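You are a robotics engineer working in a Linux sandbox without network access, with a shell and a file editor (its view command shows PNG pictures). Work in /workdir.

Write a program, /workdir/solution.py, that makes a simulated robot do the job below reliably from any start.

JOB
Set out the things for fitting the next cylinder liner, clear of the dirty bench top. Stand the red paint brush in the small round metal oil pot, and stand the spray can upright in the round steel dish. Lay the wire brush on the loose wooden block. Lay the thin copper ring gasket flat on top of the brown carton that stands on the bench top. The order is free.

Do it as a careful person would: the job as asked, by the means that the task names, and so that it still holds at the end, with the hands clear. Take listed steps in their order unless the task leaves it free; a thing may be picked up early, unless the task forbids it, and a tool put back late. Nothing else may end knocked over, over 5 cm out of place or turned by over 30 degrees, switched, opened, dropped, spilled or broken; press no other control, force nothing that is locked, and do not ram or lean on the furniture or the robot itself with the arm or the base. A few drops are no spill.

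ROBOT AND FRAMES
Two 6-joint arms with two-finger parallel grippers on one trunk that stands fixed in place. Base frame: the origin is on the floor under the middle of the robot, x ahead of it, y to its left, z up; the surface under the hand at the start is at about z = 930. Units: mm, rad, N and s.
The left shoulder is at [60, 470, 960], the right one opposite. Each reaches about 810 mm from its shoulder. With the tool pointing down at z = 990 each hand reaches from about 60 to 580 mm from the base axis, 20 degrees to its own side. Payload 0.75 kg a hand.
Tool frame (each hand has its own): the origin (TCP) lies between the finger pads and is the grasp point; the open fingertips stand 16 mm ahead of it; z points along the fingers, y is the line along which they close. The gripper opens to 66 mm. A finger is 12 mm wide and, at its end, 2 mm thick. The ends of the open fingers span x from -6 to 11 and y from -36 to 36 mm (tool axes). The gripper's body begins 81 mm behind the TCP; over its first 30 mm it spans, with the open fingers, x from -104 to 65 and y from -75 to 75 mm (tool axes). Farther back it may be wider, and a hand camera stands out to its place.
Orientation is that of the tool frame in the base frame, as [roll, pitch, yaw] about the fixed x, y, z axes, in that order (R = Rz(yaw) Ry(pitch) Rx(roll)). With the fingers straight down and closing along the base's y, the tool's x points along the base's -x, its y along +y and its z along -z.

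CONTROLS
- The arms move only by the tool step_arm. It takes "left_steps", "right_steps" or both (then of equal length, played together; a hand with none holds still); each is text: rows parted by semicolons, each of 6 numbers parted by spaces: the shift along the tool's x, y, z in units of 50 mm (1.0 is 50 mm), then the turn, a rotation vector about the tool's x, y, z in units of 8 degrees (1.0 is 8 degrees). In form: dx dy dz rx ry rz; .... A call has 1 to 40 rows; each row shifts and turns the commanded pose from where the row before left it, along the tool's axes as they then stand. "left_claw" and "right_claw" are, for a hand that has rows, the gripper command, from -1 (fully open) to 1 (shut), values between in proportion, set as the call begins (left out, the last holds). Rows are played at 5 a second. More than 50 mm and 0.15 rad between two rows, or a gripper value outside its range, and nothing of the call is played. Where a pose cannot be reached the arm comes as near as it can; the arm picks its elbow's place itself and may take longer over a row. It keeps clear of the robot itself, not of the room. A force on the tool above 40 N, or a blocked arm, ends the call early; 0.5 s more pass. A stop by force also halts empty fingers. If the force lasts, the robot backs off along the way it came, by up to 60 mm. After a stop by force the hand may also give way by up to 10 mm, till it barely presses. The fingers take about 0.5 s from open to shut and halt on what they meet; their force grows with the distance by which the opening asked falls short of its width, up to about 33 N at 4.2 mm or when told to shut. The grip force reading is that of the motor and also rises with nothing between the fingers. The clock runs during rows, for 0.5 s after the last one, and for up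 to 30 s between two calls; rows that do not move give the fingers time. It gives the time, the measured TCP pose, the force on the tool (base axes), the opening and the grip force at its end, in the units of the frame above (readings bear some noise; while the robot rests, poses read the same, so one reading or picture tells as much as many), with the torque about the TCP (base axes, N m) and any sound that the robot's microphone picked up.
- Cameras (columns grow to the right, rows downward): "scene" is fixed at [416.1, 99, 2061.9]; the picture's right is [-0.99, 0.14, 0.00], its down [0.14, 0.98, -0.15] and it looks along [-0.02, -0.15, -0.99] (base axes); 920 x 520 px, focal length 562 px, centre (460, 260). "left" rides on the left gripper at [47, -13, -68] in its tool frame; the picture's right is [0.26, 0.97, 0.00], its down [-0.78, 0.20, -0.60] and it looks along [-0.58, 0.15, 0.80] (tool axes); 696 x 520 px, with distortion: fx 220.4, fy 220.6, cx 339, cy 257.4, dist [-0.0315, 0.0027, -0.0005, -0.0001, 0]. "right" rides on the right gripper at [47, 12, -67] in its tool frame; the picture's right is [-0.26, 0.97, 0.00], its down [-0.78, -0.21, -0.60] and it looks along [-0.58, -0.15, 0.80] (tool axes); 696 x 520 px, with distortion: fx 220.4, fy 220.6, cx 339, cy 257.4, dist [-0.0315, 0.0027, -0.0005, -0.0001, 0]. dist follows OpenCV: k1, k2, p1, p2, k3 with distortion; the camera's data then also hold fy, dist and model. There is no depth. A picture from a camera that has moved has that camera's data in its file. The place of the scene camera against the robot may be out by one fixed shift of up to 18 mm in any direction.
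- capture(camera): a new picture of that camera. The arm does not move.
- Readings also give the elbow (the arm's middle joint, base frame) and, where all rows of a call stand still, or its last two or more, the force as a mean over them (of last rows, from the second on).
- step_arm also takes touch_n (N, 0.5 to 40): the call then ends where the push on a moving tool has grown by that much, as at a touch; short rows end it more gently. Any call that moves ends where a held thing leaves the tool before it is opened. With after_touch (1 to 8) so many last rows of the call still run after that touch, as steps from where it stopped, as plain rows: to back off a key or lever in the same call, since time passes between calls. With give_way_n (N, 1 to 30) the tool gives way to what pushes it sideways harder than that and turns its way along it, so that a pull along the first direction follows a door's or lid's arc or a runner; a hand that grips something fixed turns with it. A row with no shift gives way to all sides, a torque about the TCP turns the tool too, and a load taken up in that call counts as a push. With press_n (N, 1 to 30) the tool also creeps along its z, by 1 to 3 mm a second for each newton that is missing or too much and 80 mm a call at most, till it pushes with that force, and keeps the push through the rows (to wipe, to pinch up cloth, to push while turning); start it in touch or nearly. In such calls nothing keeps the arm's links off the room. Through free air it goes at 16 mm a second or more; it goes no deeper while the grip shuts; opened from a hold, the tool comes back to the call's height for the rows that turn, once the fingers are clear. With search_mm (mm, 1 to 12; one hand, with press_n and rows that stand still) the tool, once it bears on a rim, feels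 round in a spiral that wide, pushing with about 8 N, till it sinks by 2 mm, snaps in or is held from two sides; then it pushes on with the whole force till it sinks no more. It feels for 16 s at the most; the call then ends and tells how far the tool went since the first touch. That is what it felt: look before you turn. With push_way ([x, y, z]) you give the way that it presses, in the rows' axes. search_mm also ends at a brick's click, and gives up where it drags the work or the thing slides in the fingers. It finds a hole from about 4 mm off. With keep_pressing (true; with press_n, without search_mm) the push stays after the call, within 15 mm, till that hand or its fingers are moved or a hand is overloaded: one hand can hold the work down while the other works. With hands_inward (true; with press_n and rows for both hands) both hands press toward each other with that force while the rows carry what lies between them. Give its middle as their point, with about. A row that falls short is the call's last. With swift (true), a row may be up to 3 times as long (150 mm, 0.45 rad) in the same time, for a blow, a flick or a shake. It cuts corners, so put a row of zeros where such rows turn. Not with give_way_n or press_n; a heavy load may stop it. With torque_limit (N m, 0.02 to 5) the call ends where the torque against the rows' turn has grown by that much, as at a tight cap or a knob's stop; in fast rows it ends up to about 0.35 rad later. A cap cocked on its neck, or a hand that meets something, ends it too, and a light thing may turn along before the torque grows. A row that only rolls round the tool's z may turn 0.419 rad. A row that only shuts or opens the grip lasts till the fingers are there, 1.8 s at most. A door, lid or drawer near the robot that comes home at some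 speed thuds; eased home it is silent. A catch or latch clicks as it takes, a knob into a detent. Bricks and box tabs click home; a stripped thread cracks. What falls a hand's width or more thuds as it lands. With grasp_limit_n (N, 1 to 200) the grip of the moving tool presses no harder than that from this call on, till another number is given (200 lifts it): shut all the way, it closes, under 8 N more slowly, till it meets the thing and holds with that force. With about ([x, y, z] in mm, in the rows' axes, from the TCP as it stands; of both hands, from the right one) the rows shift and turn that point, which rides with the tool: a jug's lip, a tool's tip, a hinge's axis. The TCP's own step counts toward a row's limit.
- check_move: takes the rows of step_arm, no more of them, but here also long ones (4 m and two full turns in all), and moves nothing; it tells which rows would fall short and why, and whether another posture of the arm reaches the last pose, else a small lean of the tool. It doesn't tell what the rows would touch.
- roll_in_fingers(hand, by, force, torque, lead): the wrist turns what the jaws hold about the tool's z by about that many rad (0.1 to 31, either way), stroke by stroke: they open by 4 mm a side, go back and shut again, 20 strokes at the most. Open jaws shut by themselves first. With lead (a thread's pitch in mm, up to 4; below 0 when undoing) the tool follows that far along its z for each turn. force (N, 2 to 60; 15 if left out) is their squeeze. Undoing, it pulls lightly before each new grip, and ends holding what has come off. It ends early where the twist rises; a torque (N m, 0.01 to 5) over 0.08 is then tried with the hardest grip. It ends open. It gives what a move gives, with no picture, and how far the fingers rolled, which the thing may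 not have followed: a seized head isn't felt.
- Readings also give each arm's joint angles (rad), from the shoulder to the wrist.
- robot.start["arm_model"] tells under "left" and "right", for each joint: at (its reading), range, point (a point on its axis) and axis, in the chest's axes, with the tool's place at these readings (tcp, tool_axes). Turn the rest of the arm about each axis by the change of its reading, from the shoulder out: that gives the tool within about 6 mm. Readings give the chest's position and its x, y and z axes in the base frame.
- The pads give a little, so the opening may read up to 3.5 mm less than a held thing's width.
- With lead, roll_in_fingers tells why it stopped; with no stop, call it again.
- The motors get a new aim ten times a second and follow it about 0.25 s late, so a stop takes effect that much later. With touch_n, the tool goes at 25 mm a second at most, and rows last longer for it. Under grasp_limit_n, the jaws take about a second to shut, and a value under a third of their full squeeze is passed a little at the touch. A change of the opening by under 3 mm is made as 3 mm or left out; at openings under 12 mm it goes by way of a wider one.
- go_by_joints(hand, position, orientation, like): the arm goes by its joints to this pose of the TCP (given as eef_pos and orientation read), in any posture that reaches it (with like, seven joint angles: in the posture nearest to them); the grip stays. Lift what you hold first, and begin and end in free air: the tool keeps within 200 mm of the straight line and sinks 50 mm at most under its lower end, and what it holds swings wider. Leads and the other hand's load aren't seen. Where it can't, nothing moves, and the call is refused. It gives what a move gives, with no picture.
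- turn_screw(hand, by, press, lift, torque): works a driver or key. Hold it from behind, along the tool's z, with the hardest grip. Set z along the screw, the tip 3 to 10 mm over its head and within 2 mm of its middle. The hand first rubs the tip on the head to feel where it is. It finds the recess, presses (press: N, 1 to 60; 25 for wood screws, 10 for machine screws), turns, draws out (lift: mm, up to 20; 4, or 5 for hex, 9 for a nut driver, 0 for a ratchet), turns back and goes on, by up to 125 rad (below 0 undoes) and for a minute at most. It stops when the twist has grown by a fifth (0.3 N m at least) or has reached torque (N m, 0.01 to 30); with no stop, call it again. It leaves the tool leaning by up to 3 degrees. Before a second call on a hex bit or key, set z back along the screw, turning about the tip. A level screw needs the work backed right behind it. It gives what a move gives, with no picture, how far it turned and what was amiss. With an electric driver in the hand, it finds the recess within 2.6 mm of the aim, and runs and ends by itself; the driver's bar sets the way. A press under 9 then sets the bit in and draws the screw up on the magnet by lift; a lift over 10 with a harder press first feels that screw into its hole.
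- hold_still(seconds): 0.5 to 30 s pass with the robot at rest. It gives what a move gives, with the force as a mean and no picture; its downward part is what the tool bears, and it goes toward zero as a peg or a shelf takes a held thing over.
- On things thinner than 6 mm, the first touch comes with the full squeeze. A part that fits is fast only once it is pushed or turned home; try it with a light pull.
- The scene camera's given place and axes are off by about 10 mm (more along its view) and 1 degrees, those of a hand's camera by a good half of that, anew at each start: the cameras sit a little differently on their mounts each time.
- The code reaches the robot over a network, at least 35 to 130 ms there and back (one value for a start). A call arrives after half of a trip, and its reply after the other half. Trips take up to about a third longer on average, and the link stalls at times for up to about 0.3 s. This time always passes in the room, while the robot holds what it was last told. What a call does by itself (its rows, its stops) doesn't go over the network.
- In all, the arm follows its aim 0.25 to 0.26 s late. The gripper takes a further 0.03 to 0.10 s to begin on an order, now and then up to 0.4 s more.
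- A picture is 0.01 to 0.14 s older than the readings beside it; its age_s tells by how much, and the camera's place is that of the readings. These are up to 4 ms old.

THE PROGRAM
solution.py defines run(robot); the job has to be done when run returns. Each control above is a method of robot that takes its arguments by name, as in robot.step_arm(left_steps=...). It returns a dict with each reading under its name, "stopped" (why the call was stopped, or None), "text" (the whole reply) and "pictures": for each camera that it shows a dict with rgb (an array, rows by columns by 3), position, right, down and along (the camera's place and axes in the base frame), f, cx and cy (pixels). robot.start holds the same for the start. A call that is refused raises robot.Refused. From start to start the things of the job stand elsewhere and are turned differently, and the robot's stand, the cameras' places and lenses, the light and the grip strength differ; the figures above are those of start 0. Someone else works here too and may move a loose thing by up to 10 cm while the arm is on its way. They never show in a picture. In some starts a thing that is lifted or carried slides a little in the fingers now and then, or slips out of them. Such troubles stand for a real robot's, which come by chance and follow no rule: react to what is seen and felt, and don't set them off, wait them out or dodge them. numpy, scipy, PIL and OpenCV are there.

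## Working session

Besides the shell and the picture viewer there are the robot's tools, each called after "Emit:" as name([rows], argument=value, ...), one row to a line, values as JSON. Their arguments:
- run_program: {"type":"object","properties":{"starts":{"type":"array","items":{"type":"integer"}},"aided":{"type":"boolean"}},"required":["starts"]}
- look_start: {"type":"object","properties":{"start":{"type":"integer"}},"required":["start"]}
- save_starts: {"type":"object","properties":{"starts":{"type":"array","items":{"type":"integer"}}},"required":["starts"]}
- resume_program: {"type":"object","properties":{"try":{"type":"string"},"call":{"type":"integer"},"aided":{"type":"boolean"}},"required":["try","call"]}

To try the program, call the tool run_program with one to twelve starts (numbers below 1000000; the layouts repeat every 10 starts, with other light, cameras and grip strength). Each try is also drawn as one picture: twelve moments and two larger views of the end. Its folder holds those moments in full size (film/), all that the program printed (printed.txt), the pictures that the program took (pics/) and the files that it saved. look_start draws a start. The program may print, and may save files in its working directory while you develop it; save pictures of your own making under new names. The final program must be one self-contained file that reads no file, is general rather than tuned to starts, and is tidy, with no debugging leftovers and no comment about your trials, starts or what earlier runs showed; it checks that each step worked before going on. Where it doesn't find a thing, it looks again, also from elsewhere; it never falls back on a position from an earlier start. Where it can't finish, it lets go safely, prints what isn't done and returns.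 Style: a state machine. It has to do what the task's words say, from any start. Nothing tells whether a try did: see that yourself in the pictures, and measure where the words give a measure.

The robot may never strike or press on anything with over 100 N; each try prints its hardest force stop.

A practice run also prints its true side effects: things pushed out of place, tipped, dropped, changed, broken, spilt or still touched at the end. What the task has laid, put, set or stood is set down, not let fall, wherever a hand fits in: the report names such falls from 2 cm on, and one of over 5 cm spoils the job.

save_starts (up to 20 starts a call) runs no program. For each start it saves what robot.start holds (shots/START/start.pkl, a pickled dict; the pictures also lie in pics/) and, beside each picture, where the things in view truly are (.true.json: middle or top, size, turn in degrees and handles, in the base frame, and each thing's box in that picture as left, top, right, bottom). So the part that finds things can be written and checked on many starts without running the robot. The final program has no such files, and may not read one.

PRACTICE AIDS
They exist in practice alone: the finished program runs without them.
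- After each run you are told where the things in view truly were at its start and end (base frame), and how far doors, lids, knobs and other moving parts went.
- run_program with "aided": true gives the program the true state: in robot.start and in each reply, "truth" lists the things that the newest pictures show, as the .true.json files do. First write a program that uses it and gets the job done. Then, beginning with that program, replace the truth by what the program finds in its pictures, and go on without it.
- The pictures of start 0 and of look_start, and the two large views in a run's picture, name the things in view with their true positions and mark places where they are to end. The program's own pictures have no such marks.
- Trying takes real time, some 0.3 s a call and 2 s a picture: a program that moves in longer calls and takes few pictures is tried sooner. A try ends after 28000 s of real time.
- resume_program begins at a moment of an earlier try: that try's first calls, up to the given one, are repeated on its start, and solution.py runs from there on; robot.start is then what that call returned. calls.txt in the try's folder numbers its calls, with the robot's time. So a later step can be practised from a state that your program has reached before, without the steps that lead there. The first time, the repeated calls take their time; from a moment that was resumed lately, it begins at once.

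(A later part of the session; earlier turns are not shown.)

```bash
cd /workdir; cat src/00*.py 2>/dev/null; cat src/20_arm.py
```

```text
# --------------------------------------------------------------------------
# The arms
# --------------------------------------------------------------------------

class Setback(Exception):
    """A step did not work out; the state machine decides what comes next."""


def finger_points(opening):
    """Points on the outlines of both fingers, in the tool frame."""
    sections = [(16, -1, 9, 2), (4, -4, 13, 6), (-10, -7, 17, 11), (-25, -11, 22, 17),
                (-40, -16, 27, 24), (-55, -18, 32, 30), (-70, -18, 26, 34)]
    return np.array([(x, side * (opening / 2 + y), z) for side in (1, -1) for z, low, high, thick in sections
                     for x in (low, (low + high) / 2, high) for y in (0, thick)], float)


class Arm:
    """One arm's kinematics and moves. Joints and poses are the true ones, not the read ones."""

    JOINTS = [0, 1, 3, 4, 5, 6]
    MARGIN = np.array([0.15, 0.10, 0.42, 0.15, 0.07, 0.15])
    # In degrees: a fixed part, one for each metre of the hand's lever, and one for each N m of a load.
    SAG = np.array([[0, 0.43, -0.4, 0, 0, 0], [0, 3.65, 0, 3.6, 3.75, 0], [0, 0.33, 0.36, 2.6, 1.3, 0]])
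    FRICTION = np.array([[0.16, -0.11, 0.36, 0.06, 0.17, 0.18], [0, 2.58, 0, 2.2, 0, 0]])
    OPEN = 66.0
    HAND_BALLS = np.array([(x, y, -98, 22) for x in (-20, 8) for y in (-55, -27, 0, 27, 55)]
                          + [(55, -13, -80, 16), (55, 13, -80, 16), (-88, 0, -113, 34), (-55, 0, -122, 24),
                             (-8, 0, -120, 36), (5, 0, -155, 42), (0, 0, -200, 45)], float)
    FOREARM_BALLS = np.array([(0, 0, z, 58 if z < 100 else 44) for z in range(-30, 300, 40)], float)
    UPPER_ARM_BALLS = np.array([(0, 0, z, 55) for z in range(100, 300, 45)], float)

    def __init__(self, robot, side):
        self.robot, self.side = robot, side
        model = robot.start["arm_model"][side]
        points = np.array(model["point"])
        self.outward = np.sign(points[1, 1])
        mirror = np.sign(model["axis"][0][2])
        self.signs = np.array([mirror, 1, 1, mirror, 1, mirror])
        self.shoulder = points[1] + np.round(robot.start["chest position"])
        upper = points[3] - points[1]
        self.upper = np.linalg.norm(upper)
        self.fore = np.linalg.norm(points[5] - points[3])
        self.hand = np.linalg.norm(model["tcp"] - points[5])
        ahead = turn_z(mirror * model["at"][0])[:3, 0]
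        self.crank = np.arctan2(upper @ ahead, upper[2]) - model["at"][1]
        limits = np.array(model["range"])[self.JOINTS]
        self.lowest, self.highest = limits[:, 0] + self.MARGIN, limits[:, 1] - self.MARGIN
        self.lowest[4] = 0.2
        self.offsets, self.mount = np.zeros(6), np.zeros(6)
        self.reading, self.burden = robot.start, 0.0
        self.lens = inverse(self.read_pose()) @ View(robot.start["pictures"][side]).pose
        self.start_afresh()

    def start_afresh(self):
        """Count the next rows from the measured pose."""
        self.aim, self.synchronised = self.read_pose(), False
        self.goal = self.origin = self.joints
        self.trend, self.trims = np.zeros(6), np.zeros((2, 6))

    def links(self, joints):
        """The frames of the upper arm, the forearm and the tool, for a set of joints or a path."""
        swing, lean, bend, twist, pitch, roll = np.asarray(joints).T
        upper = shift(*self.shoulder) @ turn_z(swing) @ turn_y(lean + self.crank)
        fore = upper @ shift(z=self.upper) @ turn_y(bend - self.crank)
        wrist = fore @ shift(z=self.fore) @ turn_z(twist) @ turn_y(pitch)
        return upper, fore, wrist @ turn_z(roll) @ shift(z=self.hand)

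    def forward(self, joints):
        return self.links(joints)[2]

    def solve(self, poses):
        """The joints of a pose or of several, with the elbow up and the wrist bent forward."""
        x, y, z = (poses[..., :3, 3] - self.hand * poses[..., :3, 2] - self.shoulder).T
        cosine = (x * x + y * y + z * z - self.upper ** 2 - self.fore ** 2) / (2 * self.upper * self.fore)
        swing, bend = np.arctan2(y, x), np.arccos(np.clip(cosine, -1, 1))
        lean = (np.arctan2(np.hypot(x, y), z)
                - np.arctan2(self.fore * np.sin(bend), self.upper + self.fore * np.cos(bend)))
        rest = turn_y(-lean - bend) @ turn_z(-swing) @ poses
        return np.stack([swing, lean - self.crank, bend + self.crank,
                         np.arctan2(rest[..., 1, 2], rest[..., 0, 2]),
                         np.arccos(np.clip(rest[..., 2, 2], -1, 1)),
                         np.arctan2(rest[..., 2, 1], -rest[..., 2, 0])], -1)

    def slack(self, path):
        """How near the joints come to their limits or to the wrist's dead point."""
        read = path - self.offsets
        return min((read - self.lowest).min(), (self.highest - read).min())

    def balls(self, path):
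        """The centres along a path, and the radii, of balls that enclose the arm behind its fingers."""
        parts = self.UPPER_ARM_BALLS, self.FOREARM_BALLS, self.HAND_BALLS
        centres = [apply(frames, part[:, :3]) for frames, part in zip(self.links(path), parts)]
        return np.concatenate(centres, -2), np.concatenate(parts)[:, 3]

    def line(self, start, *poses):
        """The path of joints on which the tool goes straight from pose to pose."""
        path = [start[None]]
        for origin, pose in zip((self.forward(start),) + poses, poses):
            parts = np.linspace(0, 1, int(apart(origin, pose) / 8) + 2)[1:]
            path.append(self.solve(between(origin, pose, parts)))
        return np.concatenate(path)

    @staticmethod
    def swing(*stops):
        """The path on which all joints turn evenly from stop to stop."""
        legs = [np.linspace(a, b, int(np.abs(b - a).max() / 0.03) + 2)[1:] for a, b in zip(stops, stops[1:])]
        return np.concatenate([stops[0][None]] + legs)

    def drawn_in(self, swing):
        """The joints that hold the hand high and near the shoulder."""
        pose = shift(*self.shoulder) @ turn_z(swing) @ tool_pose((240, 0, 275), 0, 0.25)
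        return self.solve(pose)

    def read(self, name):
        return self.reading[f"{self.side}_{name}"]

    def read_pose(self):
        pose = shift(*self.read("eef_pos"))
        pose[:3, :3] = Rotation.from_euler("xyz", self.read("orientation")).as_matrix()
        return pose

    def read_joints(self):
        coarse = np.array(self.read("joint angles"))[self.JOINTS] * self.signs
        fine = self.solve(self.read_pose())
        return fine if np.abs(fine - coarse).max() < 0.01 else coarse

    @property
    def joints(self):
        return self.read_joints() + self.offsets

    @property
    def pose(self):
        return self.forward(self.joints)

    @property
    def opening(self):
        return self.read("grip_width")

    def camera_pose(self, read_joints, offsets, mount):
        return self.forward(read_joints + offsets) @ from_vector(mount) @ self.lens

    def lead(self, joints):
        """How far the motors must be sent beyond these joints against friction and weight."""
        heights = self.forward(joints + 0.001 * np.eye(7, 6))[:, 2] @ [0, 0, -100, 1]
        levers = heights[:6] - heights[6]
        sag = self.SAG[0] + (self.SAG[1] + self.burden * self.SAG[2]) * levers
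        friction = self.FRICTION[0] + self.FRICTION[1] * np.abs(levers)
        learnt = (self.trims[0] * (1 - self.trend) + self.trims[1] * (1 + self.trend)) / 2
        return np.radians(sag + friction * self.trend) + learnt

    def play(self, stops, opening=None, **options):
        """Play one row for each set of joints; a call that ends early is a setback."""
        if opening is not None:
            options[f"{self.side}_claw"] = float(1 - 2 * np.clip(opening / self.OPEN, 0, 1))
        aims = [self.aim]
        for joints in stops:
            self.trend = np.clip(self.trend + np.clip((joints - self.goal) / 0.001, -0.8, 0.8), -1, 1)
            self.goal = joints
            end = self.forward(joints + self.lead(joints) - self.offsets)
            aims.extend(between(aims[-1], end, np.linspace(0, 1, int(apart(aims[-1], end, 320) / 45) + 2)[1:]))
        steps = [to_vector(inverse(a) @ b) for a, b in zip(aims, aims[1:])]
        rows = [" ".join(f"{v:.5f}" for v in np.r_[step[:3] / 50, np.degrees(step[3:]) / 8]) for step in steps]
        for first in range(0, len(rows), 40):
            options[f"{self.side}_steps"] = "; ".join(rows[first:first + 40])
            self.reading = self.robot.step_arm(**options)
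            short = any(key.startswith(f"{self.side} hand out of reach") for key in self.reading)
            if short or self.reading.get("stopped"):
                self.start_afresh()
                raise Setback(self.reading.get("stopped") or f"the {self.side} arm fell short")
        self.aim = aims[-1]

    def synchronise(self):
        """In free air, make the robot's commanded pose the one from which the rows are counted."""
        angles = Rotation.from_matrix(self.aim[:3, :3]).as_euler("xyz")
        self.reading = self.robot.go_by_joints(hand=self.side, position=self.aim[:3, 3].tolist(),
                                               orientation=angles.tolist(), like=self.read("joint angles"))
        self.synchronised = True

    def follow(self, path, pace, **options):
        """Go along a path at about pace mm a row, starting and ending slowly."""
        tools = self.forward(path)
        strides = np.max([np.linalg.norm(np.diff(tools[:, :3, 3], axis=0), axis=1),
                          180 * np.linalg.norm(np.diff(tools[:, :3, :3], axis=0), axis=(1, 2)),
                          200 * np.abs(np.diff(path, axis=0)).max(1)], 0)
        way = np.r_[0, np.cumsum(strides + 1e-6)]
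        parts = np.r_[eased(way[-1] / pace), 1.0]
        stops = np.stack([np.interp(parts * way[-1], way, joint) for joint in path.T], -1)
        self.goal = self.origin = self.joints
        self.play(stops + np.outer(1 - parts, self.origin - path[0]), **options)

    def rest(self, rows=1, **options):
        self.play([self.goal] * rows, **options)

    def learn(self):
        """After a move through free air, note what each joint lacks in the way that it was turning."""
        error, moved = self.goal - self.joints, self.joints - self.origin
        telling = (error * self.trend > 0) | (moved * self.trend > 0.002)
        ways = np.array([self.trend < -0.9, self.trend > 0.9])
        self.trims = np.clip(self.trims + 0.8 * error * telling * ways, -0.02, 0.02)

    def settle(self, tolerance=1.5, tries=4):
        """Creep on to the goal where friction has left the joints off it."""
        self.learn()
        for _ in range(tries):
            if apart(self.pose, self.forward(self.goal), 85) < tolerance:
                break
            self.follow(np.array([self.goal, self.goal]), 3.0)
            self.learn()
```

```bash
cd /workdir; cat src/30_calibration.py
```

```text
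# --------------------------------------------------------------------------
# Calibration: the specks of the bench top tie the hand cameras to the scene camera
# --------------------------------------------------------------------------

class Calibration:
    """Estimates the scene camera's pose and each arm's joint offsets and camera mount."""

    SCENE_SPREAD = np.array([12, 12, 15, 0.02, 0.02, 0.02])
    ARM_SPREAD = np.array([0.02, 0.015, 0.015, 0.03, 0.03, 0.04, 6, 6, 6, 0.008, 0.008, 0.008])
    WIDE, NARROW = np.array([25, 25, 15, 0.06, 0.06, 0.06]), np.array([5, 5, 5, 0.015, 0.015, 0.015])

    def __init__(self, arms):
        self.arms = arms
        self.spread = np.r_[self.SCENE_SPREAD, np.tile(self.ARM_SPREAD, len(arms))]
        self.values = np.zeros(len(self.spread))
        self.sightings = []
        self.grid = Grid((120, -800), (960, 800), 1.5)
        self.given = self.chart_view = self.chart = None

    def scene_pose(self, values=None):
        values = self.values if values is None else values
        return self.given @ from_vector(values[:6])

    def draw_chart(self, view):
        """Take a scene picture as the chart of the bench's specks."""
        if self.given is None:
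            self.given = view.pose
        self.chart_view = view.at(self.scene_pose())
        self.chart = self.specks(self.chart_view, 0.6)[0]

    def specks(self, view, blur):
        """The bench's fine dark marks as seen from above, and where they can be made out."""
        pixels = self.grid.pixels(view, BENCH)
        grey = np.log(view.rgb.astype(np.float32).mean(2) + 8)
        down, across = np.gradient(pixels, axis=0), np.gradient(pixels, axis=1)
        area = np.abs(down[..., 0] * across[..., 1] - down[..., 1] * across[..., 0])
        detail = area / (np.sqrt((down ** 2).sum(-1) + (across ** 2).sum(-1)) + 1e-6)
        near = np.clip((np.sqrt(area) - 1.5) / 2, 0, 1)
        flat = ((1 - near) * sample(grey, pixels, cv2.INTER_CUBIC)
                + near * sample(cv2.GaussianBlur(grey, (0, 0), 1.5), pixels))
        flat = cv2.GaussianBlur(flat, (0, 0), blur)
        ground = cv2.medianBlur(np.clip((flat - 2) * 70, 0, 255).astype(np.uint8), 9) / np.float32(70) + 2
        slope = np.hypot(cv2.Sobel(ground, -1, 1, 0), cv2.Sobel(ground, -1, 0, 1)) / 8
        unfit = (slope > 0.05) | (ground < np.log(34)) | ~view.holds(pixels, 3) | (detail < 0.2)
        fit = cv2.dilate(unfit.astype(np.uint8), np.ones((7, 7), np.uint8)) == 0
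        marks = np.clip(flat - cv2.GaussianBlur(ground, (0, 0), 0.7), -0.15, 0.05)
        return (marks * fit).astype(np.float32), fit

    def match(self, view, half, reach, stride):
        """For patches of a hand picture: their place on the bench, that on the chart, and a score."""
        marks, fit = self.specks(view, 1.0)
        size, border = 2 * half + 1, reach + half
        chart = cv2.copyMakeBorder(self.chart, border, border, border, border, cv2.BORDER_CONSTANT)
        energy = cv2.boxFilter(chart * chart, -1, (size, size), normalize=False) + 5e-5 * size * size
        cover = cv2.boxFilter(fit.astype(np.float32), -1, (size, size))
        span = np.arange(-half, half + 1)
        found = []
        for row, column in itertools.product(range(half, marks.shape[0] - half, stride),
                                             range(half, marks.shape[1] - half, stride)):
            if cover[row, column] < 0.6:
                continue
            patch = marks[row - half:row + half + 1, column - half:column + half + 1]
            patch = patch - patch.mean()
            weight = patch * patch + 1e-12
            window = np.s_[row:row + 2 * border + 1, column:column + 2 * border + 1]
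            score = cv2.matchTemplate(chart[window], patch, cv2.TM_CCORR)
            score /= np.sqrt(energy[window][half:-half, half:-half] * weight.sum())
            _, best, _, (x, y) = cv2.minMaxLoc(score)
            if best > 0.33 and 0 < x < 2 * reach and 0 < y < 2 * reach:
                here = self.grid.place(column + weight.sum(0) @ span / weight.sum(),
                                       row + weight.sum(1) @ span / weight.sum())
                move = np.array([x + vertex(*score[y, x - 1:x + 2]), y + vertex(*score[y - 1:y + 2, x])])
                found.append(np.r_[here, here + (move - reach) * self.grid.cell, best])
        return np.array(found).reshape(-1, 5)

    @staticmethod
    def agreeing(view, found, spread, tolerance):
        """The matches that one small move of the camera explains."""
        rays = on_plane(found[:, :2], BENCH) - view.position
        moves = np.concatenate([np.tile(np.eye(3), (len(rays), 1, 1)),
                                np.stack([np.cross(axis, rays) for axis in np.eye(3)], -1)], -1)
        moves = (moves[:, :2] - rays[:, :2, None] / rays[:, 2:, None] * moves[:, 2:]) * spread
        slant = np.linalg.norm(rays, axis=1) / -rays[:, 2]
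        allowed = tolerance * np.maximum(1, slant / 1.6) ** 1.5
        moves, gaps = moves / allowed[:, None, None], (found[:, 2:4] - found[:, :2]) / allowed[:, None]
        odds = found[:, 4] ** 4
        picks = np.random.default_rng(0).choice(len(found), (1500, 3), p=odds / odds.sum())
        a, b = 3 * moves[picks].reshape(-1, 6, 6), 3 * gaps[picks].reshape(-1, 6, 1)
        trials = np.linalg.solve(a.transpose(0, 2, 1) @ a + np.eye(6), a.transpose(0, 2, 1) @ b)[..., 0]
        misses = ((np.einsum("mij,nj->nmi", moves, trials) - gaps) ** 2).sum(-1)
        support = np.clip(1 - misses, 0, 1) @ found[:, 4] - 0.1 * (trials ** 2).sum(1)
        return found[misses[support.argmax()] < 1]

    def register(self, view, rough):
        """Pixels of a hand picture and the scene pixels of the same specks, or None."""
        spread = self.WIDE if rough else self.NARROW
        passes = [(20, 60 if rough else 20, 12, 5.0), (16, 8, 10, 2.5), (12, 4, 10, 1.5)]
        start = view.pose
        for half, reach, stride, tolerance in passes:
            found = self.match(view, half, reach, stride)
            if len(found) >= 12:
                found = self.agreeing(view, found, spread, tolerance)
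            if len(found) < 12:
                return None
            pixels, places = view.project(on_plane(found[:, :2], BENCH)), on_plane(found[:, 2:4], BENCH)
            noise = self.noise(view, places)

            def misfit(x):
                return np.r_[((view.at(start @ from_vector(x * spread)).project(places) - pixels) / noise).ravel(), x]

            guess = to_vector(inverse(start) @ view.pose) / spread
            view = view.at(start @ from_vector(least_squares(misfit, guess, loss="soft_l1").x * spread))
        if len(found) < 30 or np.median(found[:, 4]) < 0.5:
            return None
        chosen = np.linspace(0, len(found) - 1, 30).astype(int)
        return pixels[chosen], self.chart_view.project(places[chosen]), noise[chosen]

    @staticmethod
    def noise(view, places):
        """The expected error of a match in pixels."""
        return np.hypot(0.7, 0.7 * view.focal[0] / np.linalg.norm(places - view.position, axis=1))[:, None]

    def count(self, arm):
        return sum(sighting[0] is arm for sighting in self.sightings)

    def add(self, arm, view):
        """Use a picture that the resting arm has just taken; tells whether it was of use."""
        pairs = self.register(view, self.count(arm) < 2)
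        if pairs is None:
            return False
        self.sightings.append((arm, arm.read_joints(), view) + pairs)
        self.adjust()
        return True

    def adjust(self):
        def misfit(scaled):
            values = scaled * self.spread
            scene = self.chart_view.at(self.scene_pose(values))
            rows = [scaled]
            for arm, joints, view, pixels, scene_pixels, noise in self.sightings:
                own = values[6:].reshape(-1, 12)[self.arms.index(arm)]
                seen = view.at(arm.camera_pose(joints, own[:6], own[6:])).project(scene.hit(scene_pixels, BENCH))
                rows.append(((seen - pixels) / (2 * noise)).ravel())
            return np.concatenate(rows)

        def softened(squares):
            """Pixel misses count less as they grow; the priors stay quadratic."""
            root = np.sqrt(1 + squares)
            loss = np.stack([2 * (root - 1), 1 / root, -0.5 / root ** 3])
            priors = len(self.spread)
            loss[:, :priors] = squares[:priors], np.ones(priors), np.zeros(priors)
            return loss

        self.values = least_squares(misfit, self.values / self.spread, loss=softened, ftol=1e-4).x * self.spread
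        for arm, own in zip(self.arms, self.values[6:].reshape(-1, 12)):
            arm.offsets, arm.mount = own[:6], own[6:]
        self.draw_chart(self.chart_view)
```

```bash
cd /workdir; cat src/40_world.py src/45_looks.py
```

```text
# --------------------------------------------------------------------------
# The things and the room they leave
# --------------------------------------------------------------------------

class Solid(NamedTuple):
    """An upright box with rounded corners in a thing's frame; a cylinder is all corner."""

    middle: float
    half_length: float
    half_width: float
    corner: float
    bottom: float
    top: float

    def distance(self, points):
        x = np.abs(points[..., 0] - self.middle) - self.half_length + self.corner
        y = np.abs(points[..., 1]) - self.half_width + self.corner
        side = np.hypot(np.maximum(x, 0), np.maximum(y, 0)) + np.minimum(np.maximum(x, y), 0) - self.corner
        end = np.maximum(self.bottom - points[..., 2], points[..., 2] - self.top)
        return np.hypot(np.maximum(side, 0), np.maximum(end, 0)) + np.minimum(np.maximum(side, end), 0)

    def hull(self):
        """Points round the solid's bottom and top."""
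        if self.corner:
            flat = circle(self.corner, max(8, int(self.corner / 3)))
        else:
            flat = [(x, y) for x in np.linspace(-self.half_length, self.half_length, int(self.half_length / 8))
                    for y in (-self.half_width, self.half_width)]
        return np.array([(self.middle + x, y, z) for x, y in flat for z in (self.bottom, self.top)])


def circle(radius, count):
    angles = np.linspace(0, 2 * np.pi, count, endpoint=False)
    return radius * np.stack([np.cos(angles), np.sin(angles)], -1)


def cylinder(radius, bottom, top):
    return Solid(0, radius, radius, radius, bottom, top)


class Thing:
    """Its frame lies in the middle of its underside, with x along it, from a handle to a head."""

    def __init__(self, name, *solids):
        self.name, self.solids = name, solids
        self.hull = np.concatenate([solid.hull() for solid in solids])
        self.height = self.hull[:, 2].max()


PAINT_BRUSH = Thing("paint brush", Solid(-44, 44, 12, 0, 0, 13), Solid(44, 44, 20.5, 0, 0, 13))
POT = Thing("oil pot", cylinder(44, 0, 60))
CAN = Thing("spray can", cylinder(32.5, 0, 155), cylinder(19, 155, 200), cylinder(24, 200, 214))
DISH = Thing("steel dish", cylinder(75, 0, 42))
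WIRE_BRUSH = Thing("wire brush", Solid(-70, 63, 11.5, 0, 26, 40), Solid(63, 70, 15, 0, 0, 40))
BLOCK = Thing("wooden block", Solid(0, 117.5, 25, 0, 0, 40))
RING = Thing("copper ring", cylinder(96, 0, 2))
CARTON = Thing("carton", Solid(0, 95, 95, 0, 0, 70))
THINGS = [CARTON, BLOCK, WIRE_BRUSH, RING, PAINT_BRUSH, POT, DISH, CAN]


class World:
    """Where the things and the bench's front edge were last seen."""

    def __init__(self):
        self.poses = {}
        self.edge = -np.inf

    def distance(self, points, skip=()):
        """How far the points are from the bench and the things, less those to skip."""
        ahead, above = self.edge - points[..., 0], points[..., 2] - BENCH
        gaps = np.hypot(np.maximum(ahead, 0), np.maximum(above, 0)) + np.minimum(np.maximum(ahead, above), 0)
        if BENCH in skip:
            gaps = np.full_like(gaps, np.inf)
        for thing, pose in self.poses.items():
            if thing not in skip:
                local = (points - pose[:3, 3]) @ pose[:3, :3]
                for solid in thing.solids:
                    gaps = np.minimum(gaps, solid.distance(local))
        return gaps

    def strain(self, arm, path, opening, near=(), load=None, margin=0.0):
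        """What a path costs for its nearness to things and joint limits; infinite where it is blocked.

        The fingers and the load, a thing with its pose in the tool frame, may touch what is near."""
        path = np.atleast_2d(path)
        slack = arm.slack(path)
        if slack < 0 or np.abs(np.diff(path, axis=0)).max(initial=0) > 0.2:
            return np.inf
        carried = (load[0],) if load else ()
        centres, radii = arm.balls(path)
        points = np.r_[finger_points(opening), apply(load[1], load[0].hull)] if load else finger_points(opening)
        rooms = np.array([200 * slack, (self.distance(centres, carried) - radii).min() - margin,
                          self.distance(apply(arm.forward(path), points), near + carried).min() - margin])
        return np.inf if rooms.min() < 0 else 10 * (np.clip(1 - rooms / AMPLE, 0, 1) ** 2).sum()

    def route(self, arm, start, end, opening, load=None, margin=0.0):
        """The cost and the path of a swing from joints to joints, arched as high as need be."""
        lean, best = np.array([0, -0.15, 0, 0, 0, 0]), (np.inf, None)
        for first, last in sorted(itertools.product(range(5), repeat=2), key=sum):
            arch = 0.3 * (first + last)
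            if arch >= best[0]:
                break
            path = arm.swing(start, start + first * lean, end + last * lean, end)
            cost = arch + self.strain(arm, path, opening, load=load, margin=margin)
            if cost < best[0]:
                best = cost, path
        return best

    def reach(self, arm, end, opening, margin=0.0):
        """The cost and the path of an empty hand's way to some joints; it swings far only while drawn in."""
        start = arm.goal
        if abs(end[0] - start[0]) < 0.9 and apart(arm.forward(start), arm.forward(end), 0) < 350:
            return self.route(arm, start, end, opening, margin=margin)
        stops = [arm.drawn_in(np.clip(joints[0] * arm.outward, -1.2, 1.2) * arm.outward) for joints in (start, end)]
        (first, out), (last, back) = (self.route(arm, *pair, opening, margin=margin)
                                      for pair in ((start, stops[0]), (stops[1], end)))
        return (first + last, np.r_[out, arm.swing(*stops), back]) if first + last < np.inf else (np.inf, None)


# --------------------------------------------------------------------------
# What the things look like: points on their edges, and spots of colour
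# --------------------------------------------------------------------------

RED, WOOD, OIL, DARK, PALE, COPPER = range(6)


def edge(corners, bulge=0.0, one_sided=False, spacing=8.0):
    """Rows of point, direction, outward, bulge and one-sidedness along a line that runs anticlockwise.

    A rounded edge shows at its bulge from the point; a one-sided one shows only from outside."""
    corners = np.asarray(corners, float)
    way = np.r_[0, np.cumsum(np.linalg.norm(np.diff(corners, axis=0), axis=1))]
    marks = np.linspace(0, way[-1], int(way[-1] / spacing) + 2)
    points = np.stack([np.interp(marks, way, column) for column in corners.T], -1)
    along = unit(np.diff(points, axis=0))
    outward = np.cross(along, UP)
    middles = (points[1:] + points[:-1]) / 2 - bulge * outward
    return np.c_[middles, along, outward, np.tile([bulge, one_sided], (len(along), 1))]


def rim(radius, height, **options):
    corners = on_plane(circle(radius, 90), height)
    return edge(np.r_[corners, corners[:1]], **options)


def flanks(radius, bottom, top, **options):
    return np.concatenate([edge([(0, 0, bottom), (0, 0, top)], side * radius, **options) for side in (1, -1)])


def contour(half_widths, height, **options):
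    """The outline of a thing that is alike on both sides of its x axis."""
    right = [(x, -half, height) for x, half in half_widths]
    return edge(right + [(x, -y, z) for x, y, z in right[::-1]] + right[:1], **options)


def spots(colour, points, weight=1.0):
    """Rows of point, colour and weight; a weight below zero means that the colour is absent."""
    return np.c_[points, np.tile([colour, weight / len(points)], (len(points), 1))]


def patch(xs, ys, height):
    return [(x, y, height) for x in xs for y in ys]


class Look:
    """The first spot is the one by which a thing is picked out of a whole picture."""

    def __init__(self, edges, colours):
        self.edges, self.spots = np.concatenate(edges), np.concatenate(colours)


LOOKS = {
    CARTON: Look([contour([(-95, 95), (95, 95)], 70, spacing=10)],
                 [spots(WOOD, patch((0, -80, 80), (0, -80, 80), 70))]),
    BLOCK: Look([contour([(-117.5, 25), (117.5, 25)], 40),
                 contour([(-117.5, 25), (117.5, 25)], 0, one_sided=True, spacing=16)],
                [spots(WOOD, patch((0, -55, 55, -105, 105), (0, -16, 16), 40))]),
    WIRE_BRUSH: Look([contour([(-133, 3), (-130, 8), (-122, 11), (-80, 10.7), (-20, 9), (0, 14), (10, 14.7),
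                               (115, 14.5), (127, 10), (133, 3)], 33, bulge=6, spacing=6)],
                     [spots(WOOD, patch((0, -115, -90, -60, -30, 30, 60, 90, 120), (0,), 34)),
                      spots(WOOD, patch((-150, 150), (0,), 34) + patch((-100, -30, 50, 100), (-30, 30), 34), -0.3)]),
    RING: Look([rim(96, 1), rim(86, 1)], [spots(COPPER, on_plane(circle(91, 24), 2), 0.5)]),
    PAINT_BRUSH: Look([contour([(-88, 2), (-83, 8), (-77, 10.5), (-64, 11.5), (-50, 10), (-36, 8), (-23, 7.2), (-14, 9.5),
                                (-2, 14.3), (7, 17.7), (14, 19), (44, 19), (88, 20)], 6.5, bulge=5, spacing=5),
                       edge([(13.5, -16, 6.5), (13.5, 16, 6.5)], spacing=5)],
                      [spots(RED, patch((-65, -50, -30, -10), (0,), 7) + patch((4,), (-8, 8), 7)),
                       spots(RED, patch((-100, 28, 65), (0,), 7), -0.4),
                       spots(DARK, patch((58, 75), (-10, 10), 7), 0.3)]),
    POT: Look([rim(44, 60, spacing=6), rim(41.5, 60, spacing=6), rim(43.5, 0, one_sided=True), flanks(43.5, 0, 60)],
              [spots(OIL, on_plane(np.r_[[(0, 0)], circle(20, 6)], 15), 0.5)]),
    DISH: Look([rim(75, 42), rim(72, 42), rim(66, 0, one_sided=True, spacing=16)],
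               [spots(DARK, on_plane(circle(65, 12), 40), 0.4), spots(DARK, on_plane(circle(105, 12), 0), -0.3)]),
    CAN: Look([flanks(32.5, 0, 140), flanks(18.5, 169, 197, spacing=3), rim(18.5, 169, one_sided=True, spacing=4),
               rim(18, 198, spacing=4), rim(32.5, 0, one_sided=True), rim(32.5, 137, one_sided=True)],
              [spots(RED, [(0, 0, 182)] + on_plane(circle(14, 6), 180).tolist()), spots(PALE, [(0, 0, 211)], 0.3),
               spots(RED, on_plane(circle(45, 6), 190), -0.5)]),
}


def ramp(values, low, high):
    return np.clip((values - low) / (high - low), 0, 1)


class Picture:
    """A view, made ready for trying poses of things against it."""

    def __init__(self, view, tint):
        self.view = view
        red, green, blue = cv2.split(np.log(cv2.GaussianBlur(view.rgb.astype(np.float32), (0, 0), 0.6) + 12) - tint)
        light, reddish, yellowish = (red + green + blue) / 3, red - green, green - blue
        warm = reddish + yellowish
        self.colours = np.dstack([
            ramp(reddish - 0.6 * yellowish, 0.15, 0.4),
            ramp(warm, 0.08, 0.2) * ramp(reddish - 1.5 * yellowish, 0.2, 0.05) * ramp(reddish, -0.12, -0.03),
            ramp(yellowish - reddish, 0.2, 0.45),
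            ramp(light, -0.2, -0.55),
            ramp(light, 0.15, 0.45) * ramp(warm, 0.15, 0.05),
            ramp(reddish, 0.05, 0.2)])
        channels = np.dstack([light, 1.2 * reddish, 1.2 * yellowish])
        across, down = cv2.Scharr(channels, -1, 1, 0) / 32, cv2.Scharr(channels, -1, 0, 1) / 32
        strongest = cv2.dilate((across ** 2 + down ** 2).sum(-1), np.ones((3, 3), np.uint8)) + 0.03 ** 2
        self.slants = np.dstack([(down ** 2 - across ** 2).sum(-1), -2 * (across * down).sum(-1)]) / strongest[..., None]
        self.blurred = {0: self.slants}
        self.robot = np.zeros(light.shape, np.float32)
        self.cover = self.robot

    def hide(self, cover, points, height):
        """Note in a cover that the hull of these points hides whatever is lower than a height."""
        ahead = (points - self.view.position) @ self.view.pose[:3, 2] > 10
        if ahead.sum() > 2:
            cv2.fillConvexPoly(cover, cv2.convexHull(self.view.project(points[ahead]).round().astype(np.int32)), height)

    def edges(self, scale, place):
        """The directions of edges as doubled angles, blurred by about this many mm at a place."""
        pixels = scale * self.view.focal[0] / np.linalg.norm(place - self.view.position)
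        level = int(np.clip(np.round(2 * np.log2(pixels)), 0, 8))
        if level not in self.blurred:
            width = 2 ** (level / 2)
            self.blurred[level] = cv2.GaussianBlur(self.slants, (0, 0), np.sqrt(width ** 2 - 1)) * width ** 0.9
        return self.blurred[level]

    def shows(self, points, pixels):
        return self.view.holds(pixels) & (points[..., 2] > sample(self.cover, pixels, cv2.INTER_NEAREST))

    def colour_score(self, look, poses):
        points = apply(poses, look.spots[:, :3])
        pixels = self.view.project(points)
        rows, columns = (np.clip(np.round(pixels[..., 1 - axis]).astype(int), 0, self.robot.shape[axis] - 1) for axis in (0, 1))
        seen = self.view.holds(pixels) & (points[..., 2] > self.cover[rows, columns])
        return ((2 * self.colours[rows, columns, look.spots[:, 3].astype(int)] - 1) * seen) @ look.spots[:, 4]

    def edge_score(self, look, poses, scale):
        """For each pose, the share of the thing's edges that is found, and the share that is in sight."""
        probes = look.edges[::max(1, round(scale / 2.5))]
        points, along, outward, bulge, one_sided = np.split(probes, [3, 6, 9, 10], 1)
        eyes = np.einsum("ni,nij->nj", self.view.position - poses[:, :3, 3], poses[:, :3, :3])
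        rays = unit(eyes[:, None] - points)
        aside = np.cross(along, rays)
        length = np.linalg.norm(aside, axis=-1, keepdims=True) + 1e-6
        points = points + bulge * aside / length * np.sign((aside * outward).sum(-1, keepdims=True) + 1e-9)
        places = apply(poses, points)
        pixels = self.view.project(places)
        dx, dy = np.moveaxis(unit(self.view.project(apply(poses, points + along)) - pixels), -1, 0)
        slants = sample(self.edges(scale, poses[:, :3, 3].mean(0)), pixels)
        found = np.clip(slants[..., 0] * (dx * dx - dy * dy) + slants[..., 1] * 2 * dx * dy, -0.5, 1)
        facing = np.maximum(1 - one_sided[:, 0], ramp((rays * outward).sum(-1), 0, 0.15))
        weights = self.shows(places, pixels) * facing * length[..., 0]
        return (found * weights).mean(1), weights.mean(1)
```

```bash
cd /workdir; cat src/60_errands.py src/80_machine.py
```

```text
# --------------------------------------------------------------------------
# Errands: the ways to grip each thing and to set it down
# --------------------------------------------------------------------------

PAD = shift(3, 0, 2)
BOTH_WAYS = (0.0, np.pi)


def grip_at(point, heading, tilt, roll=0.0):
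    """The tool pose that has the middle of its pads at a point."""
    return tool_pose(point, heading, tilt, roll) @ inverse(PAD)


def clear_of(height, tool, gap):
    """The tool pose raised or lowered till its fingers end this gap above a height."""
    return shift(z=height + gap - apply(tool, finger_points(0))[:, 2].min()) @ tool


@dataclass
class Plan:
    """One of an errand's grasps or goals, and the path that leads to the place before it."""

    cost: float = np.inf
    arm: Arm = None
    choice: int = None
    path: np.ndarray = None


class Errand:
    """Grip a thing, carry it and set it down. Grasps and goals are tool poses, each with a cost."""

    thing = target = None
    opening = parting = Arm.OPEN    # of the fingers on their way in, and on their way out
    widths = None                   # the openings at which the fingers hold the thing
    standoff = 70.0                 # how far behind the grasp the hand stops to look
    rises = (15, 30, 45, 60, 90)    # of the load above its goal
    level = True                    # whether the load has to keep level on its way
    press = 2.0                     # how far the hand is sent on once the load has landed
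    weight = 0.0                    # of the load, in N
    brushes = ()                    # what the load may touch on its way

    def grasps(self, world):
        raise NotImplementedError

    def goals(self, world, tool, grip):
        raise NotImplementedError

    def holds(self, arm):
        return not self.widths or self.widths[0] <= arm.opening <= self.widths[1]

    def seated(self, grip):
        """The thing's pose in the tool frame once the fingers have centred it."""
        return grip

    def way_in(self, arm, tool):
        return arm.line(arm.solve(tool @ shift(z=-self.standoff)), tool)

    def plan_grasp(self, world, arms):
        """The cheapest grasp from which the thing can also be set down."""
        options = []
        for arm, (choice, (cost, tool)) in itertools.product(arms, enumerate(self.grasps(world))):
            if arm.slack(arm.solve(tool)) > 0:
                cost += world.strain(arm, self.way_in(arm, tool), self.opening, (self.thing, BENCH) + self.brushes)
                options.append((cost, choice, arm, tool))
        best = Plan()
        for cost, choice, arm, tool in sorted(options, key=lambda option: option[0]):
            if cost >= best.cost:
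                break
            way = self.way_in(arm, tool)
            cost += self.plan_carry(world, arm, way[-1], inverse(tool) @ world.poses[self.thing], best.cost - cost).cost
            if cost < best.cost:
                extra, path = world.reach(arm, way[0], self.opening)
                if cost + extra < best.cost:
                    best = Plan(cost + extra, arm, choice, path)
        return best

    def plan_carry(self, world, arm, joints, grip, limit=np.inf):
        """The cheapest goal for the thing as it lies in the fingers."""
        tool, load, near = arm.forward(joints), (self.thing, grip), (self.thing, self.target, BENCH)
        width, options = np.mean(self.widths or self.opening), []
        for choice, (cost, goal) in enumerate(self.goals(world, tool, grip)):
            if arm.slack(arm.solve(goal)) > 0:
                options.append((cost + world.strain(arm, self.way_in(arm, goal), self.parting, near), choice, goal))
        best = Plan(limit)
        for cost, choice, goal in sorted(options, key=lambda option: option[0]):
            climb = np.subtract(*(apply(pose @ grip, self.thing.hull)[:, 2].min() for pose in (goal, tool)))
            for rise in self.rises:
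                total = cost + (rise - self.rises[0]) / 10
                if total >= best.cost:
                    break
                lift = arm.line(joints, shift(z=max(climb + rise, 0)) @ tool)
                lower = arm.line(arm.solve(shift(z=rise) @ goal), goal)
                total += world.strain(arm, lift, width, near + self.brushes)
                total += world.strain(arm, lower, width, near, load)
                if total >= best.cost:
                    continue
                if self.level:
                    way = arm.line(lift[-1], arm.forward(lower[0]))
                    total += world.strain(arm, way, width, self.brushes, load)
                else:
                    extra, way = world.route(arm, lift[-1], lower[0], width, load)
                    total += extra
                total += 0.5 * np.abs(lower[0] - joints).max()
                if total < best.cost:
                    best = Plan(total, arm, choice, np.r_[lift, way])
        return best if best.arm else Plan()


class StandCan(Errand):
    """The can is too wide for the fingers, so they take its collar from the side, below the button."""

    thing, target, widths, standoff, rises = CAN, DISH, (28.0, 46.0), 80.0, (42, 57, 72)
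    weight, COLLAR, FLOOR = 3.0, 184.0, 14.0

    def grasps(self, world):
        collar = world.poses[CAN][:3] @ [0, 0, self.COLLAR, 1]
        return [(3 * abs(tilt - 1.1) + (roll > 0), grip_at(collar, heading, tilt, roll))
                for heading in np.radians(range(-90, 121, 15)) for tilt in (0.7, 0.9, 1.1, 1.3) for roll in BOTH_WAYS]

    def goals(self, world, tool, grip):
        floor = shift(*world.poses[DISH][:3, 3] + self.FLOOR * UP)
        return [(0.0, floor @ turn_z(angle) @ inverse(grip)) for angle in np.radians(range(-90, 91, 15))]


class StandPaintBrush(Errand):
    """The brush is turned bristles down and left leaning a little against the pot's rim."""

    thing, target, widths, level, rises = PAINT_BRUSH, POT, (8.0, 28.0), False, (78,)
    opening, parting = 44.0, 40.0
    HOLD, FLOOR, FOOT, LEAN = -35.0, 4.0, 22.0, np.radians(7)

    def grasps(self, world):
        pose = world.poses[PAINT_BRUSH]
        point = pose[:3] @ [self.HOLD, 0, 6.5, 1]
        return [(3 * abs(tilt - 0.3), clear_of(point[2] - 6.5, grip_at(point, bearing(pose[:, 0]), tilt, roll), 1.0))
                for tilt in np.radians(range(-15, 46, 15)) for roll in BOTH_WAYS]

    def goals(self, world, tool, grip):
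        floor = shift(*world.poses[POT][:3, 3] + self.FLOOR * UP)
        leaning = shift(self.FOOT) @ turn_y(np.pi / 2 + self.LEAN)
        return [(0.0, floor @ turn_z(side) @ leaning @ turn_x(face) @ shift(-88, 0, -6.5) @ inverse(grip))
                for side in np.radians(range(0, 360, 15)) for face in BOTH_WAYS]


class LayWireBrush(Errand):
    """The brush is held across its head, where it balances, and laid along the block."""

    thing, target, widths, opening, parting = WIRE_BRUSH, BLOCK, (20.0, 36.0), 48.0, 39.0
    weight, HOLD = 1.3, 30.0

    def grasps(self, world):
        pose = world.poses[WIRE_BRUSH]
        return [(2 * abs(tilt), grip_at(pose[:3] @ [self.HOLD, 0, 36, 1], bearing(pose[:, 0]), tilt, roll))
                for tilt in np.radians(range(-60, 61, 15)) for roll in BOTH_WAYS]

    def goals(self, world, tool, grip):
        return [(abs(aside) / 3, world.poses[BLOCK] @ turn_z(way) @ shift(-15, aside, BLOCK.height) @ inverse(grip))
                for way in BOTH_WAYS for aside in (0, -4, 4)]


class DrawRingOut(Errand):
    """The ring is too thin to lift off the bench, so it is first slid part way over the edge."""

    thing, widths, opening, parting, rises, press, brushes = RING, (4.0, 14.0), 30.0, 30.0, (4,), 0.0, (BENCH, CARTON, BLOCK)
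    BAND, OVERHANG = 91.0, 42.0

    def grasps(self, world):
        pose = world.poses[RING]
        return [(4 * abs(side - np.pi) + 3 * abs(tilt),
                 clear_of(BENCH, grip_at((pose @ turn_z(side))[:3] @ [self.BAND, 0, 0, 1],
                                         side + np.pi / 2, tilt, roll), -2.0))
                for side in np.radians(range(120, 241, 20)) for tilt in np.radians(range(-40, 41, 20))
                for roll in BOTH_WAYS]

    def goals(self, world, tool, grip):
        ring = (tool @ grip)[:3, 3]
        return [(0.0, shift(world.edge + 96 - self.OVERHANG, ring[1], BENCH) @ inverse(grip))]


class LayRing(Errand):
    """The overhanging band is pinched by its faces; the fingers stay beside the carton as they lay it."""

    thing, target, widths, opening, parting = RING, CARTON, (-1.0, 5.0), 36.0, 24.0
    standoff, rises, press = 45.0, (40, 55), 0.0
    HOLD, PITCH = 99.5, np.radians(4)

    def grasps(self, world):
        pose = world.poses[RING]
        return [(3 * abs(heading), grip_at((pose @ turn_z(heading))[:3] @ [2 - self.HOLD, 0, 1, 1],
                                           heading, np.pi / 2, roll))
                for heading in np.radians(range(-30, 31, 10)) for roll in (np.pi / 2, -np.pi / 2)]

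    def goals(self, world, tool, grip):
        carton, roll = world.poses[CARTON], np.sign(tool_pose((0, 0, 0), 0, np.pi / 2, np.pi / 2)[2, 1] * tool[2, 1]) * np.pi / 2
        return [(6 * abs(askew), carton @ turn_z(side + askew)
                 @ grip_at((-95 / np.cos(askew) - 19, 0, CARTON.height + 12), 0, np.pi / 2 - self.PITCH, roll))
                for side in np.radians(range(0, 360, 90)) for askew in np.radians(range(-30, 31, 10))]


class CentreRing(Errand):
    """The fingertips push the ring by its overhanging rim to the middle of the carton."""

    thing, target, opening, parting = RING, CARTON, 20.0, 20.0
    standoff, rises, press, brushes = 30.0, (0,), 0.0, (CARTON,)

    def grasps(self, world):
        ring = world.poses[RING][:3, 3]
        heading = bearing(world.poses[CARTON][:3, 3] - ring)
        return [(3 * abs(tilt - 1.2) + 10 * abs(askew), shift(*ring) @ turn_z(heading + askew)
                 @ tool_pose((-101, 0, 1), 0, tilt, roll) @ shift(-4, 0, -16))
                for tilt in (1.0, 1.1, 1.2, 1.3) for askew in (0, -0.2, 0.2) for roll in BOTH_WAYS]

    def goals(self, world, tool, grip):
        way = (world.poses[CARTON] - tool @ grip)[:2, 3]
        return [(0.0, shift(*way * (1 + 2 / np.linalg.norm(way))) @ tool)]


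def open_errands(world):
    """The next errand for each thing that is not yet in its place."""
    poses, errands = world.poses, []

    def off(thing, target):
        return np.linalg.norm((poses[thing] - poses[target])[:2, 3])

    if off(CAN, DISH) > 42:
        errands.append(StandCan())
    if abs(poses[PAINT_BRUSH][2, 0]) < 0.6:
        errands.append(StandPaintBrush())
    if poses[WIRE_BRUSH][2, 3] < BENCH + 30:
        errands.append(LayWireBrush())
    if poses[RING][2, 3] < BENCH + 60:
        errands.append(LayRing() if world.edge + 96 - poses[RING][0, 3] > 30 else DrawRingOut())
    elif off(RING, CARTON) > 10:
        errands.append(CentreRing())
    return errands


# --------------------------------------------------------------------------
# The state machine
# --------------------------------------------------------------------------

class State(enum.Enum):
    PREPARE, SURVEY, CHOOSE, APPROACH, GRASP, CARRY, SET_DOWN, RELEASE, RECOVER, FINISH, END = range(11)


class Machine:
    TRIES = 6
    FAST, STEADY, SLOW, CREEP = 36.0, 18.0, 9.0, 3.0
    STANCES = [(340, 250, 0, 0, 0), (370, 165, 0, 0, 80), (390, 155, 0, 0, -80),
               (440, 160, 35, 45, 0), (450, 165, -35, 45, 0), (420, 155, 0, 0, 0)]

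    def __init__(self, robot):
        self.robot = robot
        self.arms = [Arm(robot, "left"), Arm(robot, "right")]
        self.world, self.calibration = World(), Calibration(self.arms)
        self.sight = Sight(robot, self.arms, self.calibration, self.world)
        self.tries = collections.Counter()
        self.errand = self.plan = self.arm = self.grip = None

    def run(self, state=State.PREPARE):
        while state is not State.END:
            try:
                state = getattr(self, state.name.lower())()
            except (Setback, self.robot.Refused) as setback:
                print(f"{state.name.lower()}: {setback}")
                self.tries[State.RECOVER] += 1
                state = State.RECOVER if self.tries[State.RECOVER] < 20 else State.END

    def travel(self, arm, joints, **options):
        cost, path = self.world.reach(arm, joints, arm.opening)
        if path is None:
            raise Setback(f"the {arm.side} arm has no free way")
        arm.trims[:] = 0
        arm.follow(path, self.FAST, **options)

    def move(self, pose, pace, **options):
        path = self.arm.line(self.arm.goal, pose)
        if self.arm.slack(path) < -0.05:
            raise Setback("the hand cannot get there")
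        self.arm.follow(path, pace, **options)

    def park(self):
        for arm in self.arms:
            parked = arm.drawn_in(1.15 * arm.outward)
            if np.abs(arm.goal - parked).max() > 0.05:
                self.travel(arm, parked)
            if not arm.synchronised:
                arm.synchronise()

    def calibrate(self, arm):
        for reach, height, askew, tilt, roll in self.STANCES:
            stance = tool_pose((reach, 0, BENCH + height - arm.shoulder[2]), *np.radians([askew, tilt, roll]))
            options = [arm.solve(shift(*arm.shoulder) @ turn_z(-swing * arm.outward) @ stance)
                       for swing in (0.5, 0.7, 0.3, 0.9, 1.1, 0.1, -0.1)]
            ways = [self.world.reach(arm, joints, arm.OPEN, margin=35) for joints in options]
            cost, path = min(ways, key=lambda way: round(way[0], 0))
            if path is not None:
                arm.follow(path, self.FAST)
                arm.rest()
                self.calibration.add(arm, self.sight.capture(arm))

    def prepare(self):
        for arm in self.arms:
            self.arm = arm
            raised = arm.goal + [0, -0.15, 0, 0, 0, 0]
            arm.follow(arm.swing(arm.goal, raised, arm.drawn_in(arm.goal[0]), arm.drawn_in(1.15 * arm.outward)),
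                       self.FAST, opening=arm.OPEN)
            arm.synchronise()
        for arm in self.arms:
            self.sight.survey()
            self.calibrate(arm)
            self.park()
        return State.SURVEY

    def survey(self):
        self.park()
        self.sight.survey()
        return State.CHOOSE

    def choose(self):
        for errand in open_errands(self.world):
            if self.tries[type(errand)] < self.TRIES:
                self.errand, self.plan = errand, errand.plan_grasp(self.world, self.arms)
                if self.plan.arm:
                    self.tries[type(errand)] += 1
                    self.arm = self.plan.arm
                    return State.APPROACH
        return State.FINISH

    def approach(self):
        errand, arm = self.errand, self.arm
        arm.trims[:] = 0
        arm.follow(self.plan.path, self.FAST, opening=errand.opening)
        before = self.world.poses[errand.thing]
        self.sight.follow(errand.thing, arm)
        if apart(before, self.world.poses[errand.thing], 80) < 12:
            return State.GRASP
        self.plan = errand.plan_grasp(self.world, [arm])
        return State.APPROACH if self.plan.arm else State.SURVEY

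    def grasp(self):
        errand, arm = self.errand, self.arm
        tool = errand.grasps(self.world)[self.plan.choice][1]
        self.move(tool @ shift(z=-22), self.SLOW)
        arm.settle()
        before = self.world.poses[errand.thing]
        self.sight.follow(errand.thing, arm)
        if apart(before, self.world.poses[errand.thing], 80) > 4:
            self.move(tool @ shift(z=-errand.standoff), self.SLOW)
            return State.SURVEY
        self.move(tool, self.CREEP * 2)
        if errand.widths:
            arm.rest(3, opening=0)
            if not errand.holds(arm):
                raise Setback(f"the fingers missed the {errand.thing.name}")
        self.grip = errand.seated(inverse(arm.pose) @ self.world.poses[errand.thing])
        return State.CARRY

    def carry(self):
        errand, arm = self.errand, self.arm
        self.plan = errand.plan_carry(self.world, arm, arm.goal, self.grip)
        if not self.plan.arm:
            raise Setback(f"there is no way to set the {errand.thing.name} down")
        arm.burden = errand.weight
        arm.follow(self.plan.path, self.SLOW if errand.level else self.STEADY)
        if not errand.holds(arm):
            raise Setback(f"the {errand.thing.name} slipped")
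        if errand.target:
            before = self.world.poses[errand.target]
            self.sight.follow(errand.target, arm)
            if apart(before, self.world.poses[errand.target], 80) > 12:
                return State.CARRY
        return State.SET_DOWN

    def set_down(self):
        errand, arm = self.errand, self.arm
        goal = errand.goals(self.world, arm.forward(arm.goal), self.grip)[self.plan.choice][1]
        if errand.rises[0] > 10:
            self.move(shift(z=errand.rises[0] - 5) @ goal, self.SLOW)
            arm.settle(2.5)
            self.move(shift(z=8) @ goal, self.SLOW)
            arm.settle()
            self.sight.follow(errand.thing, arm)
        self.move(shift(z=-errand.press) @ goal, self.CREEP)
        self.sight.follow(errand.thing, arm)
        return State.RELEASE

    def release(self):
        errand, arm = self.errand, self.arm
        arm.burden = 0.0
        arm.rest(3, opening=errand.parting)
        self.sight.follow(errand.thing, arm)
        self.move(arm.forward(arm.goal) @ shift(z=-errand.standoff), self.SLOW)
        self.grip = None
        return State.SURVEY

    def recover(self):
        errand, arm = self.errand, self.arm
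        if not errand:
            return State.END
        self.sight.follow(errand.thing, arm)
        arm.burden = 0.0
        arm.rest(3, opening=errand.opening)
        self.move(arm.forward(arm.goal) @ shift(z=-40), self.SLOW)
        return State.SURVEY

    def finish(self):
        self.park()
        for errand in open_errands(self.world):
            print(f"Not done: {errand.thing.name}")
        return State.END


def run(robot):
    Machine(robot).run()
```

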